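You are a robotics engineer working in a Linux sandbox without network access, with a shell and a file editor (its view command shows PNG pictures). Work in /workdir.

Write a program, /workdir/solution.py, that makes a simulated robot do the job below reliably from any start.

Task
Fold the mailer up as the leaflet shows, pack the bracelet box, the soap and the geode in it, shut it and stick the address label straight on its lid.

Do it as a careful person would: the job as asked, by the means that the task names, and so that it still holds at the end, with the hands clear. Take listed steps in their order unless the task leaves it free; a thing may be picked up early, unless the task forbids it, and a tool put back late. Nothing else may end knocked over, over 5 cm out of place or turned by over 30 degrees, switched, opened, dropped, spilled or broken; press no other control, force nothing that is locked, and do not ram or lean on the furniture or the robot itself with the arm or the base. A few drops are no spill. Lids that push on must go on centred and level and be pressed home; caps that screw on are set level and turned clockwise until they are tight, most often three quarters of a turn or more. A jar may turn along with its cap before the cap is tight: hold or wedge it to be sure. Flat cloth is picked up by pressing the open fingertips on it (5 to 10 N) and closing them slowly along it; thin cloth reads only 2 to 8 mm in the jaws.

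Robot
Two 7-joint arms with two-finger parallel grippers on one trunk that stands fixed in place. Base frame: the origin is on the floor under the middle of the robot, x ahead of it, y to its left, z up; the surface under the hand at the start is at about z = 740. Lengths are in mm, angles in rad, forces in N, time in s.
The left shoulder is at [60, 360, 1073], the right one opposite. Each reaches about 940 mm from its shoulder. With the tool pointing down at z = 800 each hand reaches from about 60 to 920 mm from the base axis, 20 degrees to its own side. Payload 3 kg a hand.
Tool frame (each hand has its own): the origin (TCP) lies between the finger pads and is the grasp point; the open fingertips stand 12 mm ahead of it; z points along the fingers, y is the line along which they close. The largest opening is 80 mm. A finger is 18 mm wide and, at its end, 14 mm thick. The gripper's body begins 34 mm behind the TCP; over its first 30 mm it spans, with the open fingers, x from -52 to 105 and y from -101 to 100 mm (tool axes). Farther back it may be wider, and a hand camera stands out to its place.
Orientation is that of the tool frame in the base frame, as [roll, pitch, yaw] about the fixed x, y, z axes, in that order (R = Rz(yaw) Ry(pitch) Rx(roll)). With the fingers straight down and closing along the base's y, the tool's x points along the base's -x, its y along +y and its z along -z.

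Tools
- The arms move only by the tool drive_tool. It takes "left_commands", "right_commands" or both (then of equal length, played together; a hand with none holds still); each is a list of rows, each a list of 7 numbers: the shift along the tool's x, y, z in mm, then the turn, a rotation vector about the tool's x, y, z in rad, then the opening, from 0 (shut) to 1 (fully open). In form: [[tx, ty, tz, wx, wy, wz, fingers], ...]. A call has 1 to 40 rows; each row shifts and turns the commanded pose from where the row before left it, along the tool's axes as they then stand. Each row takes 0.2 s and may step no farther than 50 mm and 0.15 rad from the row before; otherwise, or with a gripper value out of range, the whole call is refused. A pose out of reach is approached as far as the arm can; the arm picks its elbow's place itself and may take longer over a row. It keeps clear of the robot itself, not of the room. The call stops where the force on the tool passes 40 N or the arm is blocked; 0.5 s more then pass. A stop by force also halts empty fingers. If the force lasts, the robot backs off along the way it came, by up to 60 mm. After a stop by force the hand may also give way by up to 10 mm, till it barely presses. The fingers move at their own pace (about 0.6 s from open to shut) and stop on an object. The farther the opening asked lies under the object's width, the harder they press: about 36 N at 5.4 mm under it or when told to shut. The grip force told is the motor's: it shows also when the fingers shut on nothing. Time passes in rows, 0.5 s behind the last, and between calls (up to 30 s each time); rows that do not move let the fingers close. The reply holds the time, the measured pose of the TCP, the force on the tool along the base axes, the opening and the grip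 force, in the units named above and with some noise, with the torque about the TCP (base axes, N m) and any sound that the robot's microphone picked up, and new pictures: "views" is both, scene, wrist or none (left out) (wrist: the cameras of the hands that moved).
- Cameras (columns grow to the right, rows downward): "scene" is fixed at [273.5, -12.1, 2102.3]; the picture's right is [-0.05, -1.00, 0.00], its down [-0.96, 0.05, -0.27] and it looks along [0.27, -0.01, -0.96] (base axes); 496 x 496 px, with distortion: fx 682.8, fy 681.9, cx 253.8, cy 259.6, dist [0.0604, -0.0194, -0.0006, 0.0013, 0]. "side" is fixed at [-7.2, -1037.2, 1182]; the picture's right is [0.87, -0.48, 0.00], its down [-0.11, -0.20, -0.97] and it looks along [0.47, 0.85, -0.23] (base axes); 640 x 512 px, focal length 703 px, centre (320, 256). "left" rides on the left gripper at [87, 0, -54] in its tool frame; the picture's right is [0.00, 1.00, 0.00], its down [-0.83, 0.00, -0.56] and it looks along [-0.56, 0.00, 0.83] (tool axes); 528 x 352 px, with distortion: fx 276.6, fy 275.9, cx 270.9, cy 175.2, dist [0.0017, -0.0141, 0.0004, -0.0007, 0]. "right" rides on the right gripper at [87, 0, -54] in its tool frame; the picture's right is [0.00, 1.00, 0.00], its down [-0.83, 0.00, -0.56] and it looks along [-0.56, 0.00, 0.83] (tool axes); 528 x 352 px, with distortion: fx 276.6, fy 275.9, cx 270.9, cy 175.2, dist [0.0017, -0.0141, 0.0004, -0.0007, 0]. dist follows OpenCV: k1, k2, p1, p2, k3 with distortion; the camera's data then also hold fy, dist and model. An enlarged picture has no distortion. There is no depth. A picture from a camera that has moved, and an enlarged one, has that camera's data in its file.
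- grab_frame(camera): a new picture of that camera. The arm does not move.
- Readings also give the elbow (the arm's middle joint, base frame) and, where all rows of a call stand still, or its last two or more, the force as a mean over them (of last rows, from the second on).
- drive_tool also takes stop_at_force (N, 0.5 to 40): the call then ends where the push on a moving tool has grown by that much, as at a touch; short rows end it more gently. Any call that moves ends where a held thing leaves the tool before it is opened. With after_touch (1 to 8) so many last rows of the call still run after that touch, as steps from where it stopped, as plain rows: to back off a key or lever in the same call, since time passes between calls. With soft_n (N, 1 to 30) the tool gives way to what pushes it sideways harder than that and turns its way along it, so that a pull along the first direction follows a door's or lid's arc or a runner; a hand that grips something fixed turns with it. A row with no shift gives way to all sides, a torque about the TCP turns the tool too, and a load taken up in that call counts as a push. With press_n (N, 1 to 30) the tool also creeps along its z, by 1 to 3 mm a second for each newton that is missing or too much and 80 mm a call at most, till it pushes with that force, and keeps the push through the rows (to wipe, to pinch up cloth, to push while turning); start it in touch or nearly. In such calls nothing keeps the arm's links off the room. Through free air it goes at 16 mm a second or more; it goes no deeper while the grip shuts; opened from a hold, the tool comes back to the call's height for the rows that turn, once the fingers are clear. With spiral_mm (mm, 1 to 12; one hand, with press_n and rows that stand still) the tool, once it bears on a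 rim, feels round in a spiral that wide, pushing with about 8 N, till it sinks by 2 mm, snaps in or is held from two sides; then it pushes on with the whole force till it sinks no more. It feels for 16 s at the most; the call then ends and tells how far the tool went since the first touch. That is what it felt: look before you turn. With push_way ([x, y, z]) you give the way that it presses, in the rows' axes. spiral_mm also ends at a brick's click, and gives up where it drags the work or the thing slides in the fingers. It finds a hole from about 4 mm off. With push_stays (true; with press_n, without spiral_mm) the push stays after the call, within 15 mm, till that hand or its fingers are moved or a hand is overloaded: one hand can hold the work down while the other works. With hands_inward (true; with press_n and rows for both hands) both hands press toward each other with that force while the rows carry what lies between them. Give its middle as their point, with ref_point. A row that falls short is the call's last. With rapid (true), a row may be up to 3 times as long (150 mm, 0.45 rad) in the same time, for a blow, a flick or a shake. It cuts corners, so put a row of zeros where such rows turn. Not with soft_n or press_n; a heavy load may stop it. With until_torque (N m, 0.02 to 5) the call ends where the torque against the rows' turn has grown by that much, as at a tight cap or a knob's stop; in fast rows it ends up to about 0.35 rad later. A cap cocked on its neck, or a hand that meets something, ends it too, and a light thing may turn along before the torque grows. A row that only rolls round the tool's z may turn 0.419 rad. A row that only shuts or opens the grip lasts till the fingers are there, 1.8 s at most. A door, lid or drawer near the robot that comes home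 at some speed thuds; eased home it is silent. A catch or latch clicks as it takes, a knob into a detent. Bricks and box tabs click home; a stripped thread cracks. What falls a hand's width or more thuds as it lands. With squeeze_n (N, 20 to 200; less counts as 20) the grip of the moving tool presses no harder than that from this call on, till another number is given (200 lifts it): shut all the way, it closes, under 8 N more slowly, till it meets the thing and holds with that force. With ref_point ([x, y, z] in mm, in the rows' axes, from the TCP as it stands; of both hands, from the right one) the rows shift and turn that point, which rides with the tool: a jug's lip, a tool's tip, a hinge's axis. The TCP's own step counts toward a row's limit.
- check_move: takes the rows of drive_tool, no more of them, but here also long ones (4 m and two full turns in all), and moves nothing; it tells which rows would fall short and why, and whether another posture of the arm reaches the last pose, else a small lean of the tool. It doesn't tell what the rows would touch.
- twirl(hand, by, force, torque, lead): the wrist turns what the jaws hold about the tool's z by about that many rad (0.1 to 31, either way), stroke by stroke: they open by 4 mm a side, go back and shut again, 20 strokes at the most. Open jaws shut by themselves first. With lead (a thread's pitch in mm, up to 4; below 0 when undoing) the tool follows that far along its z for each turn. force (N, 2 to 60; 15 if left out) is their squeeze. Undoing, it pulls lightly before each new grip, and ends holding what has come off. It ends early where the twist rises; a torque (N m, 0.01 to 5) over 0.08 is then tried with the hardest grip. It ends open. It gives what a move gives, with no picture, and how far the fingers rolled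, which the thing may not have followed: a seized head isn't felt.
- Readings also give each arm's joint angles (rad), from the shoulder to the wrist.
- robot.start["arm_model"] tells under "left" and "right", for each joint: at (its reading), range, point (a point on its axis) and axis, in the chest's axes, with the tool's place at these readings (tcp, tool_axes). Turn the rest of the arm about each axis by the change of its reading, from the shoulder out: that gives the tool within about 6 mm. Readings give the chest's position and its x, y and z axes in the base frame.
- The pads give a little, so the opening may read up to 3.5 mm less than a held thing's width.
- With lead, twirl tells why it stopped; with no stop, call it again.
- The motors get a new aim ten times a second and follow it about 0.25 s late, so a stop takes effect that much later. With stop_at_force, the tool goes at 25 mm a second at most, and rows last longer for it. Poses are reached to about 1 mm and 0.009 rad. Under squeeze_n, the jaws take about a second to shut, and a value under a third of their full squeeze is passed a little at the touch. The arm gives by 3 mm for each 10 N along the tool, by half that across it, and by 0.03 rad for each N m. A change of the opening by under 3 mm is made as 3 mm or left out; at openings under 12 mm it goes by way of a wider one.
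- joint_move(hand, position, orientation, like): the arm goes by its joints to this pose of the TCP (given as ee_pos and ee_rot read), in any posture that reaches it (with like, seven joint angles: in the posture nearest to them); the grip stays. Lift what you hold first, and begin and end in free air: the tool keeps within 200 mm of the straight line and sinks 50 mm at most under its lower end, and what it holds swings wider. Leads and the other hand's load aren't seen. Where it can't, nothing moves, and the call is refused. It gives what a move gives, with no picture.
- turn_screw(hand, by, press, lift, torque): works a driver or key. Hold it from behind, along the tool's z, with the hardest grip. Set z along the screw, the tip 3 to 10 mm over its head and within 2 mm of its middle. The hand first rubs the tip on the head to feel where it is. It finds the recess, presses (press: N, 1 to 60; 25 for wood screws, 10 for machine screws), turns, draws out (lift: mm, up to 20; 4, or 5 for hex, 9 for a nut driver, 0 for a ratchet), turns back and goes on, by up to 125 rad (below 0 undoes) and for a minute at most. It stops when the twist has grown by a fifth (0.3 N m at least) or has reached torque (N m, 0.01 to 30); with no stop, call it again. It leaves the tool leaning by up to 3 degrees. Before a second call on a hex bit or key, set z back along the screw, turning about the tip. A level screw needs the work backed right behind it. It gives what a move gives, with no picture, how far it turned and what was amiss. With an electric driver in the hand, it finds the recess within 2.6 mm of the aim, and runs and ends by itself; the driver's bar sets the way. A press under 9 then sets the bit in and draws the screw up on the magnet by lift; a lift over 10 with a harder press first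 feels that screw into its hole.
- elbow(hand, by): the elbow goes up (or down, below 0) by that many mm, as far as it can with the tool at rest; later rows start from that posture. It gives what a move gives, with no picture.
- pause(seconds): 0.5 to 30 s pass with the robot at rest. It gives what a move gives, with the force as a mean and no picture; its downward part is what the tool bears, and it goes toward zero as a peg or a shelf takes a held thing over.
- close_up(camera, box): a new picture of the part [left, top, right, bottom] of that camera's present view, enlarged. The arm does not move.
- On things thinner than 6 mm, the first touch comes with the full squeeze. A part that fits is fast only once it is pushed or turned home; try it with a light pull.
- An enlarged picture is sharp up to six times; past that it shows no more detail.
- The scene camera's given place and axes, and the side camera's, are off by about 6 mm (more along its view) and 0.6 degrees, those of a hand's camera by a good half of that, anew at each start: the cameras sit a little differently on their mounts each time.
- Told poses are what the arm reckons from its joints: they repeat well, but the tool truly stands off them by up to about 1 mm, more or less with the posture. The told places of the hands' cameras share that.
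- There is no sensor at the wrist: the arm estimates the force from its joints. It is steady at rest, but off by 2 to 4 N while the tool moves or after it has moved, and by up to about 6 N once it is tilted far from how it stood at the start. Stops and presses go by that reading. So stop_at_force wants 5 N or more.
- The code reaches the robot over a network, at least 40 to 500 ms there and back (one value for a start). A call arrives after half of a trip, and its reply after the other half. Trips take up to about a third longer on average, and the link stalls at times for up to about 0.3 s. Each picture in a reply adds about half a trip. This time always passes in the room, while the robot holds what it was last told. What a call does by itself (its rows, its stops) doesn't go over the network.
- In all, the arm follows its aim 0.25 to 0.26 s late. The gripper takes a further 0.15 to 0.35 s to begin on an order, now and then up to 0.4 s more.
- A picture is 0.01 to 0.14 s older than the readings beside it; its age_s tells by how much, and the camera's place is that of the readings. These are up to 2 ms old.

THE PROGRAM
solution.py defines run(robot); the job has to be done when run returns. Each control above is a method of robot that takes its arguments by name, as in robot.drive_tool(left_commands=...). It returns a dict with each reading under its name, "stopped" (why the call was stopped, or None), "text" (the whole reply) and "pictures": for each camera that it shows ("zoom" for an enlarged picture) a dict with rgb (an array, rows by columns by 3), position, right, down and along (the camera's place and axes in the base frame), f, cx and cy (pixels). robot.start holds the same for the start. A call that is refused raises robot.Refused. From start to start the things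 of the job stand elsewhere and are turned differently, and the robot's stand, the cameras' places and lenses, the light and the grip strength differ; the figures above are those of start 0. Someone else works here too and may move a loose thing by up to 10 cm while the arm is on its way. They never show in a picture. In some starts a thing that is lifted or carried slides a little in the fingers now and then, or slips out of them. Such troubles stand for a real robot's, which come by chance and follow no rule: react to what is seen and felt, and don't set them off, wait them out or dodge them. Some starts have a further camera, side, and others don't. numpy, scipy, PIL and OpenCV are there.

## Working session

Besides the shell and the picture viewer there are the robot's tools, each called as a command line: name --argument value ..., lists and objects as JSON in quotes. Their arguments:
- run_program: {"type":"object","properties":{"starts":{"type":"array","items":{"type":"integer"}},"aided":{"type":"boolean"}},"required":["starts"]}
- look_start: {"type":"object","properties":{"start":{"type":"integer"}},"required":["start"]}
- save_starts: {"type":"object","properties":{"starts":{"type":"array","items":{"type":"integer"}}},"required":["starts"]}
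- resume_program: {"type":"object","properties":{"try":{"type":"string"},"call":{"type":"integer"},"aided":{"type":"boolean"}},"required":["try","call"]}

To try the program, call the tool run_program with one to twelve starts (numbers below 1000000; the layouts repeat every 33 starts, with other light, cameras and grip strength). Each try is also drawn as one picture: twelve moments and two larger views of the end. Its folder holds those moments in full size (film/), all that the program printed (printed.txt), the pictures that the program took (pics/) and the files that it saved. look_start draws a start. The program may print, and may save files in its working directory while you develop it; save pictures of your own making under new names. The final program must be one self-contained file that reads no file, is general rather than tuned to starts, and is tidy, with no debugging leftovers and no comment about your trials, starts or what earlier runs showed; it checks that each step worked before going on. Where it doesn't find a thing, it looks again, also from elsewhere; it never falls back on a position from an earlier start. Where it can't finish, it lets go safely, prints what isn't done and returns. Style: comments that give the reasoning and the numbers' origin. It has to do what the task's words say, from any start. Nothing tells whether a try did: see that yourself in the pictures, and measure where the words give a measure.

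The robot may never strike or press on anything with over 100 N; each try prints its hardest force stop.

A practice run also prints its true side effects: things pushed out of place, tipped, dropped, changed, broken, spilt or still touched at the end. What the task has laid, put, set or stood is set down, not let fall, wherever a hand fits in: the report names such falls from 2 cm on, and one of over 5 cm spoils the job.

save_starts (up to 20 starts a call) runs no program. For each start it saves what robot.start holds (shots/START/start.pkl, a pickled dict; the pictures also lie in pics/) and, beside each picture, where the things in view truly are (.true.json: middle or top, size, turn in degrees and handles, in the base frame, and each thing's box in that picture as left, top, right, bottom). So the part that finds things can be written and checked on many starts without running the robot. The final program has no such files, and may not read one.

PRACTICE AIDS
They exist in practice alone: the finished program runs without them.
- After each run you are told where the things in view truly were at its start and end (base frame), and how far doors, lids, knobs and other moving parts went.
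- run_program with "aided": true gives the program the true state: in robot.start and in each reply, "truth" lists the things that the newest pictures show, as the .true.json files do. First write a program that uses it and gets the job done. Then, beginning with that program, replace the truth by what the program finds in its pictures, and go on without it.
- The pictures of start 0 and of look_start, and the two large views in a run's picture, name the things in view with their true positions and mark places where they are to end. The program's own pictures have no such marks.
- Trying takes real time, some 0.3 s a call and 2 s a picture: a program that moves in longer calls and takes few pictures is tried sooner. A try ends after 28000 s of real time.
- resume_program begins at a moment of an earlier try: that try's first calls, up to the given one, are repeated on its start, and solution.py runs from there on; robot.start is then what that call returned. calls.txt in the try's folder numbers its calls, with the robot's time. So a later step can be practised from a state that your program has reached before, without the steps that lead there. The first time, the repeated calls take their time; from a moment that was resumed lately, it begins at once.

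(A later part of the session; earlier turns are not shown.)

View /tmp/m.png

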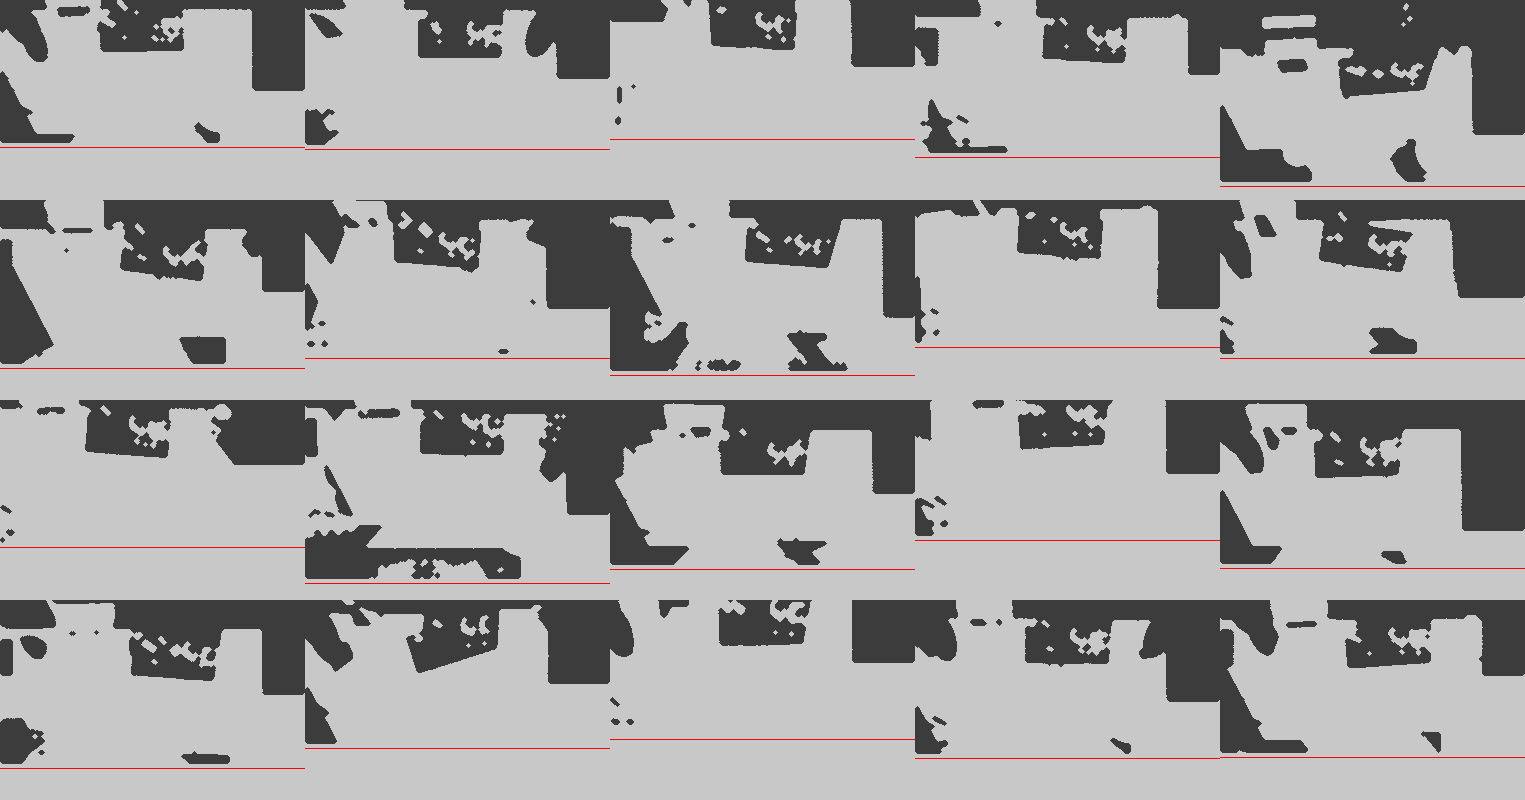

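```bash
cd /workdir && wc src/*.py && ls dev runs | head -150
```

```text
  184  1010  7002 src/a_geometry.py
  352  2375 17941 src/b_vision.py
  272  1731 14431 src/c_motion.py
  221  1743 11766 src/d_plan.py
  717  4480 38012 src/e_steps.py
    9    41   363 src/f_run.py
 1755 11380 89515 total
dev:
e1.py
e10.py
e11.py
e12.py
e13.py
e14.py
e15.py
e16.py
e17.py
e18.py
e19.py
e2.py
e20.py
e21.py
e22.py
e23.py
e24.py
e3.py
e4.py
e5.py
e6.py
e7.py
e8.py
e9.py
geo.py
lay.py
lib0.py
mont.py
tv.py
u.py

runs:
002_start0
003_start0
004_start0
005_start0
006_start0
007_start0
008_start0
009_start0
010_start0
011_start0
012_start7
013_start7
014_start7
015_start7
016_start7
018_start3
019_start3
020_start3
021_start17
022_start17
023_start17
024_start17
025_start17
026_start17
027_start17
028_start17
029_start17
030_start17
031_start17
032_start17
033_start17
034_start17
035_start17
036_start17
037_start17
038_start17
039_start17
040_start17
041_start17
042_start17
043_start17
044_start17
045_start17
046_start17
047_start17
048_start17
049_start17
050_start17
051_start17
052_start17
053_start17
054_start17
055_start17
056_start17
057_start17
058_start17
059_start17
060_start17
061_start17
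```

```bash
cd /workdir && cat src/a_geometry.py src/b_vision.py
```

```text
"""Folds a flat mailer, packs three goods in it, shuts it and sticks the address label on.

Lengths are in mm and angles in degrees. The mailer's frame has its origin on the table under
the middle of the base, u toward the right wall, v toward the lid and z up.

The mailer is followed by fitting a hinged model of it to its outline in the pictures. Each step
looks, acts, looks again and is repeated if the model does not show what the step was for.
"""
import cv2
import numpy as np
from scipy import ndimage
from scipy.spatial.transform import Rotation

HANDS = ('left', 'right')
HAND_ON = {-1: 'left', 1: 'right'}      # the hand on the -u and the +u side, lid away from the robot
SHOULDER = {'left': np.array([60., 360.]), 'right': np.array([60., -360.])}
TABLE = 740.                            # as told; the hands feel for it where a millimetre matters


class Trouble(Exception):
    """A step did not go as it should."""


# ---------------------------------------------------------------- poses

def sin(a):
    return np.sin(np.radians(a))


def cos(a):
    return np.cos(np.radians(a))


def unit(a):
    return np.array([cos(a), sin(a)])


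def bearing(d):
    return np.degrees(np.arctan2(d[1], d[0]))


def wrap(a, low=-180., span=360.):
    return (a - low) % span + low


def ramp(a, *knots):
    """Piecewise linear function of a through the points x0, y0, x1, y1, ..."""
    return float(np.interp(a, knots[0::2], knots[1::2]))


def rotation(vector):
    return cv2.Rodrigues(np.radians(np.asarray(vector, float)))[0]


def pose(p, R=np.eye(3)):
    M = np.eye(4)
    M[:3, :3], M[:3, 3] = R, p
    return M


def flat(x, y, yaw, z=TABLE):
    return pose([x, y, z], rotation([0, 0, yaw]))


def apply(M, points):
    return np.asarray(points, float) @ M[:3, :3].T + M[:3, 3]


def moved(M, shift):
    return pose(M[:3, 3] + shift, M[:3, :3])


def raised(M, dz):
    return moved(M, [0, 0, dz])


def down(camera, lean_to=0., lean=0.):
    """A hand that points down, its camera toward the bearing `camera`, its top leant toward `lean_to`."""
    return rotation(lean * np.array([-sin(lean_to), cos(lean_to), 0])) @ rotation([0, 0, camera]) @ np.diag([1., -1, -1])


def tip(p, R, x=0., y=0.):
    """The tool pose that puts the point (x, y) of the fingertips' end plane at p."""
    return pose(np.asarray(p, float) - R @ [x, y, 12], R)


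def finger_edge(p, R, toward, opening):
    """The tool pose that puts the outer bottom edge of the finger facing `toward` at p."""
    return tip(p, R, y=np.sign(R[:2, 1] @ toward) * (opening / 2 + 14))


def hand_balls(opening):
    """The hand as balls (x, y, z, radius) in the tool frame, sized from pictures of it."""
    balls = [(0, s * (opening / 2 + y), z, r) for s in (1, -1) for y, z, r in ((7, 3, 9), (10, -10, 9), (16, -25, 11))]
    balls += [(0, y, -54, 21) for y in np.linspace(-80, 80, 9)] + [(0, y, -82, 27) for y in np.linspace(-75, 75, 7)]
    balls += [(92, 0, -67, 19), (70, 0, -82, 9), (50, 0, -95, 9), (-40, 0, -65, 17), (-40, 0, -82, 17)]
    balls += [(3, -55, -135, 30), (0, 0, -135, 46), (0, 0, -170, 46), (0, 0, -205, 54), (0, 0, -245, 54)]
    return np.array(balls, float)


def box_distance(frame, half, points):
    q = np.abs((points - frame[:3, 3]) @ frame[:3, :3]) - half
    return np.linalg.norm(np.maximum(q, 0), axis=-1) + np.minimum(q.max(-1), 0)


# ---------------------------------------------------------------- the mailer's model

CARD = 3.
SIDE = {-1: 'left ', 1: 'right '}


def cut_blank():
    """name: (parent, point on the crease, way out from the crease, outline), measured on the flat blank."""
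    def both(half):
        return half + [(-u, v) for u, v in half[::-1]]
    panels = {
        'base': (None, None, None, both([(93, -54), (93, 54)])),
        'front': ('base', (0, -54), (0, -1), both([(90.5, -111.5), (90.5, -54)])),
        'back': ('base', (0, 54), (0, 1), both([(90.5, 54), (90.5, 111.5)])),
        'lid': ('back', (0, 111.5), (0, 1), both([(82.5, 111.5), (82.5, 215.5)])),
        'tuck': ('lid', (0, 215.5), (0, 1), both([(77, 215.5), (77, 245), (75.5, 253), (71, 260), (63, 265.2), (53, 266.8)]))}
    ear = [(90, 56.8), (135.2, 56.8), (139.2, 61), (139.2, 93.5), (114.3, 107.7), (90, 109.3)]
    wing = [(81.3, 114), (89.7, 115.2), (97.7, 118.8), (105.4, 124.5), (114.5, 134), (123.5, 146.5), (130.4, 158.5),
            (130.4, 191.5), (81.3, 209.2)]
    for s, side in SIDE.items():
        for name, parent, outline in (
                ('back ear', 'back', ear), ('front ear', 'front', [(u, -v) for u, v in ear]), ('wing', 'lid', wing),
                ('outer', 'base', [(93, -55.3), (151, -55.3), (151, 55.3), (93, 55.3)]),
                ('top', side + 'outer', [(151, -51.2), (158, -51), (158, 51), (151, 51.2)]),
                ('inner', side + 'top', [(158, -51), (213.2, -47.9), (213.2, 47.9), (158, 51)])):
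            panels[side + name] = (parent, (s * outline[0][0], 0), (s, 0), [(s * u, v) for u, v in outline])
    return panels


PANELS = cut_blank()
OUTLINE = {name: np.c_[panel[3], np.full(len(panel[3]), CARD / 2)] for name, panel in PANELS.items()}


def rim_samples(name):
    """Points along a panel's rim, with the rim's outward normal and whether the rim is a crease there."""
    corners = OUTLINE[name]
    creases = [(point, way) for other, (parent, point, way, _) in PANELS.items() if parent and name in (other, parent)]
    rows = []
    for a, b in zip(corners, np.roll(corners, -1, 0)):
        length = np.linalg.norm(b - a)
        normal = np.cross(b - a, [0, 0, 1]) / length
        normal *= np.sign(normal @ (a - corners.mean(0)))
        crease = any(abs(normal[:2] @ way) > .99 and abs((a[:2] - point) @ way) < 1.5 for point, way in creases)
        count = int(length // 6)
        rows += [[*(a + (b - a) * (i + .5) / count), *normal, crease] for i in range(count)]
    return np.array(rows)


RIM = {name: rim_samples(name) for name in PANELS}
BLANK_POINTS = np.vstack([rim[::3, :3] for rim in RIM.values()])


def frame_of(state):
    """A mailer's state is a dict of x, y, yaw and the fold angle of each panel that is not flat."""
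    return flat(state['x'], state['y'], state['yaw'])


def panel_frames(state):
    frames = {'base': frame_of(state)}
    for name, (parent, point, way, _) in PANELS.items():
        if parent:
            frames[name] = frames[parent]
            if state.get(name):
                R = rotation(np.array([way[1], -way[0], 0]) * state[name])
                hinge = np.array([*point, CARD / 2])
                frames[name] = frames[parent] @ pose(hinge - R @ hinge, R)
    return frames


def panel_boxes(state):
    return [(frame @ pose((OUTLINE[name].max(0) + OUTLINE[name].min(0)) / 2), np.ptp(OUTLINE[name], axis=0) / 2 + [0, 0, CARD / 2])
            for name, frame in panel_frames(state).items()]


def middle_of(state):
    points = np.vstack([apply(frame, OUTLINE[name]) for name, frame in panel_frames(state).items()])
    return (points.max(0) + points.min(0)) / 2


# ---------------------------------------------------------------- pictures

WOOD = np.array([150., 127., 92.])      # each picture is scaled so that the table has this colour
GOODS = {'bracelet box': (56., 88., 19.), 'soap': (44., 64., 18.), 'geode': (48., 56., 19.)}
LABEL = (88., 46.)
FEEDER = (118., 120., 75.)              # the label lies on its top, with its middle over the front face


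def chroma(rgb):
    """Log ratios red/green and blue/green: they tell colours apart whatever the shade."""
    logs = np.log(np.asarray(rgb, np.float32) + 6)
    return logs[..., 0] - logs[..., 1], logs[..., 2] - logs[..., 1]


class Camera:
    """What is learnt about a camera: how far it sits off its told place and axes, and its colour cast."""

    def __init__(self, name):
        self.name = name
        self.spread = np.array([6, 6, 10, .6, .6, .6] if name == 'scene' else [3.5, 3.5, 3.5, .35, .35, .35])    # as told
        self.error = np.zeros(6)
        self.gain = 1.


class View:
    """A picture, its camera and what its colours say. `balls` cover the hands, which hide what is behind them."""

    def __init__(self, picture, camera, balls):
        self.camera = camera
        axes = np.array([picture['right'], picture['down'], picture['along']], float).T
        self.told = pose(picture['position'], Rotation.from_matrix(axes).as_matrix())
        self.focal = np.array([picture['f'], picture.get('fy', picture['f'])], float)
        self.centre = np.array([picture['cx'], picture['cy']], float) - .5
        self.dist = picture.get('dist')
        rgb = cv2.GaussianBlur(np.asarray(picture['rgb'], np.float32), (0, 0), .6)
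        self.shape = rgb.shape[:2]
        self.clear = np.ones(self.shape, np.uint8)
        pixels, depths = self.project(balls[:, :3])
        for pixel, depth, radius in zip(pixels, depths, balls[:, 3]):
            if depth > 2.5 * radius + 30 and np.abs(pixel).max() < 2000:
                cv2.circle(self.clear, tuple(int(c) for c in pixel), int(1.25 * radius * self.focal[0] / depth), 0, -1)
        self.clear = self.clear > 0
        self.balance(rgb)
        rgb *= camera.gain
        self.red, self.blue = chroma(rgb)
        self.light = rgb.mean(-1) / WOOD.mean()
        self.tealness = (rgb[..., 1] + rgb[..., 2]) / 2 - rgb[..., 0]
        self.teal = (self.red < -.33) & (np.abs(self.blue) < .25) & self.clear
        self.warm = (self.red - self.blue > .22) & (self.red > -.02) & (self.blue < -.06) & self.clear

    def balance(self, rgb):
        """Sets the camera's gains so that the wood in the middle of the table has its usual colour."""
        x, y = np.meshgrid(np.arange(540, 720, 6.), np.arange(-450, 520, 6.))
        colours = self.sample(rgb, np.stack([x, y, np.full_like(x, TABLE)], -1)).reshape(-1, 3)
        red, blue = chroma(colours)
        colours = colours[(red > 0) & (red < .36) & (blue < -.13) & (blue > -.55)]
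        if len(colours) > 500:
            self.camera.gain = WOOD / np.median(colours, 0)

    def frame(self):
        return self.told @ pose(self.camera.error[:3], rotation(self.camera.error[3:]))

    def project(self, points):
        frame = self.frame()
        q = (points - frame[:3, 3]) @ frame[:3, :3]
        xy = q[..., :2] / np.maximum(q[..., 2:], 10)
        if self.dist is not None:
            k1, k2, p1, p2, k3 = self.dist
            x, y = np.clip(xy[..., 0], -1.3, 1.3), np.clip(xy[..., 1], -1.3, 1.3)
            r = x * x + y * y
            xy = xy * (1 + r * (k1 + r * (k2 + r * k3)))[..., None] + np.stack(
                [2 * p1 * x * y + p2 * (r + 2 * x * x), 2 * p2 * x * y + p1 * (r + 2 * y * y)], -1)
        return xy * self.focal + self.centre, q[..., 2]

    def sample(self, image, points):
        """The image's values at a two-dimensional array of points in the room; zero outside the picture."""
        return lookup(image, self.project(points)[0])

    def silhouette(self, frames, shrink=1):
        mask = np.zeros((self.shape[0] // shrink, self.shape[1] // shrink), np.uint8)
        corners = self.project(np.vstack([apply(frame, OUTLINE[name]) for name, frame in frames.items()]))[0]
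        corners = np.clip(((corners + .5) / shrink - .5) * 8, -3e4, 3e4).astype(np.int32)
        for polygon in np.split(corners, np.cumsum([len(OUTLINE[name]) for name in frames])[:-1]):
            cv2.fillConvexPoly(mask, polygon, 1, shift=3)
        return mask


def lookup(image, pixels):
    pixels = pixels.astype(np.float32)
    return cv2.remap(np.asarray(image, np.float32), pixels[..., 0], pixels[..., 1], cv2.INTER_LINEAR)


def plane(centre, reach, cell, z):
    """A square of points at height z: rows run along x, columns along y."""
    steps = np.arange(-reach, reach + cell / 2, cell)
    x, y = np.meshgrid(centre[0] + steps, centre[1] + steps, indexing='ij')
    return np.stack([x, y, np.full_like(x, z)], -1)


def largest_patch(mask):
    labels, count = ndimage.label(mask)
    if not count:
        return mask
    return labels == 1 + np.argmax(np.bincount(labels.ravel())[1:])


# ---------------------------------------------------------------- finding the mailer

def overlap_score(views, around):
    """A function that tells how much teal, less how much table, a state's silhouette covers (mm^2 per view)."""
    gains = []
    for view in views:
        gain = np.where(view.teal, 1, np.where(view.warm, -1, -.15 * view.clear)).astype(np.float32)
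        gain = cv2.resize(gain, (view.shape[1] // 2, view.shape[0] // 2), interpolation=cv2.INTER_AREA)
        gains.append(gain * (2 * view.project(around)[1] / view.focal[0]) ** 2 / len(views))

    def score(state):
        frames = panel_frames(state)
        return sum(float(gain[view.silhouette(frames, 2) > 0].sum()) for view, gain in zip(views, gains))
    return score


def climb(score, guess, spread):
    """Pattern search over the entries named in `spread`, held weakly to the guess."""
    ways = [{name: 1} for name in spread]
    ways += [{PANELS[name][0]: 1, name: -1} for name in spread if name in PANELS and PANELS[name][0] in spread]

    def value(state):
        return score(state) - 15 * sum(((state[name] - guess[name]) / spread[name]) ** 2 for name in spread)
    guess = {**dict.fromkeys(spread, 0.), **guess}
    best, most = guess, value(guess)
    for share in (1, .5, .25, .12):
        for _ in range(6):
            before = most
            for way in ways:
                step = share * min(spread[name] for name in way)
                for sign in (1, -1):
                    state = {**best, **{name: best[name] + sign * step * k for name, k in way.items()}}
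                    worth = value(state)
                    if worth > most:
                        best, most = state, worth
                        break
            if most == before:
                break
    return best, most


def match_edges(view, state, reach):
    """Pairs points of the model's outline with the nearest step from teal to table across it."""
    frames = panel_frames(state)
    covered = view.silhouette(frames)
    eye = view.frame()[:3, 3]
    rows = []
    for index, (name, frame) in enumerate(frames.items()):
        sight = eye - apply(frame, OUTLINE[name].mean(0))
        facing = sight @ frame[:3, 2] / np.linalg.norm(sight)
        if abs(facing) < .15:
            continue
        local, outward, crease = RIM[name][:, :3].copy(), RIM[name][:, 3:6], RIM[name][:, 6]
        local[:, 2] += np.sign(facing) * CARD / 2 * (1 - crease)       # cut edges are brown: only the face is teal
        pixels, depth = view.project(apply(frame, local))
        along = view.project(apply(frame, local + np.cross(outward, [0, 0, 1])))[0] - pixels
        normal = along[:, ::-1] * [1, -1] / (np.linalg.norm(along, axis=1, keepdims=True) + 1e-9)
        normal *= np.sign(((view.project(apply(frame, local + outward))[0] - pixels) * normal).sum(1, keepdims=True))
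        bulge = crease * CARD / 2 * view.focal[0] / np.maximum(depth, 10)
        rows.append(np.c_[np.full(len(local), index), local, normal, pixels + normal * bulge[:, None], bulge][depth > 60])
    rows = np.vstack(rows)
    rows = rows[lookup(covered, (rows[:, 6:8] + 3 * rows[:, 4:6])[None])[0] < .1]
    offsets = np.arange(-reach - 3, reach + 3.1, .5)
    pixels = rows[:, None, 6:8] + offsets[:, None] * rows[:, None, 4:6]
    tealness, teal, warm = (lookup(image, pixels) for image in (view.tealness, view.teal, view.warm))
    fall = (tealness[:, 4:-8] - tealness[:, 8:-4])
    valid = (teal[:, 1:-11] > .5) & (warm[:, 11:-1] > .5)
    best = np.argmax(valid * fall / (1 + (offsets[6:-6] / reach) ** 2), 1)
    each = np.arange(len(rows))
    near = np.clip(best[:, None] + np.arange(-3, 4), 0, fall.shape[1] - 1)
    weight = np.maximum(fall[each[:, None], near] - .5 * fall[each, best][:, None], 0) + 1e-9
    found = (weight * offsets[6:-6][near]).sum(1) / weight.sum(1)
    good = valid[each, best] & (fall[each, best] > 8)
    rows[:, 6:8] += rows[:, 4:6] * (found - rows[:, 8])[:, None]
    return rows[good]


def fit_edges(views, state, spread, cameras=()):
    """Refines the entries of the state named in `spread`, and the given cameras' errors, on the outline's edges.

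    Returns the state and the share of the edge points that lie within a pixel and a half of the model."""
    names = list(spread)
    prior = np.r_[[state.get(name, 0.) for name in names], np.zeros(6 * len(cameras))]
    sigma = np.concatenate([[spread[name] for name in names]] + [camera.spread for camera in cameras])
    x = np.concatenate([prior[:len(names)]] + [camera.error for camera in cameras])

    def unpack(x):
        for camera, error in zip(cameras, x[len(names):].reshape(-1, 6)):
            camera.error = error
        return {**state, **dict(zip(names, x))}

    def misses(x):
        frames = np.array(list(panel_frames(unpack(x)).values()))
        parts = []
        for view, rows in zip(views, matches):
            frame = frames[rows[:, 0].astype(int)]
            points = np.einsum('nij,nj->ni', frame[:, :3, :3], rows[:, 1:4]) + frame[:, :3, 3]
            parts.append(((view.project(points)[0] - rows[:, 6:8]) * rows[:, 4:6]).sum(1))
        return np.concatenate(parts)

    for reach in (12, 9, 6, 4, 3, 3):
        matches = [match_edges(view, unpack(x), reach) for view in views]
        miss = misses(x)
        if len(miss) < 20:
            return unpack(x), 0.
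        slope = np.stack([misses(x + .01 * step) - miss for step in np.eye(len(x))], 1) / .01
        change = np.zeros(len(x))
        for _ in range(5):
            weight = .3 / (1 + ((miss + slope @ change) / (reach / 4)) ** 2) ** 2
            change = np.linalg.solve(slope.T @ (weight[:, None] * slope) + np.diag(sigma ** -2.),
                                     -slope.T @ (weight * miss) - (x - prior) / sigma ** 2)
        x = x + change
    matches = [match_edges(view, unpack(x), 8) for view in views]
    return unpack(x), float(np.mean(np.abs(misses(x)) < 1.5))


def agreement(views, state):
    """How well the state's silhouette and the teal around it coincide (0 to 1), over all views."""
    frames = panel_frames(state)
    shared = either = 0
    for view in views:
        covered = view.silhouette(frames) > 0
        labels = ndimage.label(view.teal)[0]
        teal = np.isin(labels, np.unique(labels[covered & view.teal]))
        shared += (covered & teal).sum()
        either += (teal | covered & view.warm).sum()
    return shared / max(either, 1)


def follow(views, guesses, spread):
    """The mailer's state, searched near the guesses and, if it may have moved, around them. None if nothing fits."""
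    score = overlap_score(views, middle_of(guesses[0]))
    for wide in (False, True):
        if wide and 'x' in spread:
            steps = np.arange(-150, 151, 30)
            guesses = sorted(({**guess, 'x': guess['x'] + x, 'y': guess['y'] + y, 'yaw': guess['yaw'] + turn} for guess in guesses
                              for x in steps for y in steps for turn in range(-45, 46, 15)), key=score)[-3:]
        scaled = {name: size * (2.5 if wide else 1) for name, size in spread.items()}
        state = max((climb(score, guess, scaled) for guess in guesses), key=lambda found: found[1])[0]
        state, share = fit_edges(views, state, spread)
        if share > .5 and agreement(views, state) > .85:
            return state
    return None


def find_blank(views):
    """Tries the flat blank at every place and turn on a map of the teal that the views show."""
    cell = 6.
    points = plane((600, 0), 540, cell, TABLE + CARD)
    gain = sum(view.sample(view.teal * 1. - view.warm - .3 * (view.clear & ~view.teal & ~view.warm), points) for view in views)
    best = None
    for yaw in range(-180, 180, 3):
        stencil = np.zeros((101, 101), np.float32)
        for corners in OUTLINE.values():
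            cv2.fillConvexPoly(stencil, np.int32((apply(flat(0, 0, yaw), corners)[:, 1::-1] / cell + 50) * 8), 1, shift=3)
        scores = cv2.filter2D(gain.astype(np.float32), -1, stencil, borderType=cv2.BORDER_CONSTANT) / stencil.sum()
        where = np.unravel_index(np.argmax(scores), scores.shape)
        if best is None or scores[where] > best[0]:
            best = scores[where], {'x': points[where][0], 'y': points[where][1], 'yaw': float(yaw)}
    return best[1] if best[0] > .4 else None


# ---------------------------------------------------------------- finding the other things

def mark_of(view, name):
    """The colour that only this good has: pink card, the soap's green band, purple crystals."""
    if name == 'bracelet box':
        return (view.red > .3) & (view.blue > -.08) & (view.blue < .45) & (view.light > .4) & view.clear
    if name == 'soap':
        return (view.red < -.07) & (view.blue < -.22) & (view.light > .4) & view.clear
    return (view.blue > .55) & (view.red > .1) & view.clear


def top_of(view, name):
    """The colours of a good's top: its mark, with the cream soap or the geode's pale rim."""
    mask = mark_of(view, name)
    if name == 'soap':
        mask = mask | (view.red < .11) & (view.red > -.3) & (view.blue < -.07) & (view.light > 1.1)
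    if name == 'geode':
        mask = mask | (view.blue > -.12) & (view.red > -.27) & (view.red < .22) & (view.light > .6) | (view.blue > .3)
    return mask & view.clear


def spot_good(views, name, floor=TABLE):
    """Where most of the views show a good's mark, or None."""
    points = plane((620, 150), 520, 4., floor + GOODS[name][2])
    marked = sum(ndimage.uniform_filter(view.sample(mark_of(view, name), points), 5) for view in views)
    bare = sum(ndimage.uniform_filter(view.sample(view.warm & ~top_of(view, name), points), 3) for view in views)
    score = ndimage.uniform_filter(marked - bare, 7 if name == 'bracelet box' else 2)
    return points[largest_patch(score > .7 * score.max())].mean(0)[:2] if score.max() > .45 else None


def rectangle(points):
    """Middle, bearing of the short side, short and long side of the least rectangle around the points."""
    centre, (a, b), angle = cv2.minAreaRect(points[:, :2].astype(np.float32))
    return np.array(centre), wrap(angle + 90 * (a > b), -90, 180), min(a, b) + .5, max(a, b) + .5


def measure_good(view, name, near, floor=TABLE):
    """The pose of a good near a place: x runs along its short side. None if it is not seen whole."""
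    short, long, height = GOODS[name]
    points = plane(near, 150, 1., floor + height)
    mark = largest_patch(ndimage.binary_opening(view.sample(mark_of(view, name), points) > .5, iterations=2))
    if mark.sum() < 120:
        return None
    top = view.sample(top_of(view, name), points) > .5
    top &= np.linalg.norm(points - points[mark].mean(0), axis=-1) < np.hypot(short, long) / 2 + 14
    top = ndimage.binary_fill_holes(ndimage.binary_closing(top, iterations=2))
    top = largest_patch(ndimage.binary_opening(top, iterations=4))
    if name != 'geode':
        # A box shows a side too. Its top is what stays of the patch when that is slid away by the side's width.
        shift = (points[mark].mean(0) - view.frame()[:3, 3]) * (height / (view.frame()[2, 3] - floor))
        top &= ndimage.shift(top, shift[:2] * (1. if name == 'bracelet box' else .6), order=0)
    if top.sum() < .5 * short * long:
        return None
    centre, yaw, a, b = rectangle(points[top])
    if abs(a - short) > 9 or abs(b - long) > 10:
        return None
    if name == 'geode':
        # An uneven stone sits still in the jaws where it is narrowest.
        yaw = min(range(-90, 90, 2), key=lambda turn: np.ptp(points[top][:, :2] @ unit(turn)))
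    return flat(*centre, yaw, floor)


def white_patches(view, points, least_light):
    """Rectangles round the patches of white that have about the label's size."""
    white = (np.abs(view.red) < .16) & (view.blue > -.17) & (view.blue < .17) & (view.light > least_light) & view.clear
    cell = points[1, 0, 0] - points[0, 0, 0]
    mask = ndimage.binary_fill_holes(ndimage.binary_closing(view.sample(white, points) > .5, iterations=int(3 / cell)))
    labels, count = ndimage.label(ndimage.binary_opening(mask, iterations=int(7 / cell)))
    patches = [rectangle(points[labels == 1 + k]) for k in range(count)]
    return [patch for patch in patches if abs(patch[2] - LABEL[1]) < 8 and abs(patch[3] - LABEL[0]) < 9]


def find_label(view, near=(620, -280), reach=360):
    """The pose of the label on its feeder, x pointing into the feeder. None if it is not seen whole."""
    points = plane(near, reach, 2. if reach > 150 else .5, TABLE + FEEDER[2])
    dark = (view.light < .95) & (view.blue > -.05) & (view.red < .08) & (view.red > -.3)
    for centre, yaw, _, _ in white_patches(view, points, 1.2):
        for way in (yaw, yaw + 180):
            frame = flat(*centre, way, TABLE + FEEDER[2])
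            if view.sample(dark, apply(frame, plane((68, 0), 36, 6., 0))).mean() > .75:
                return frame
    return None
```

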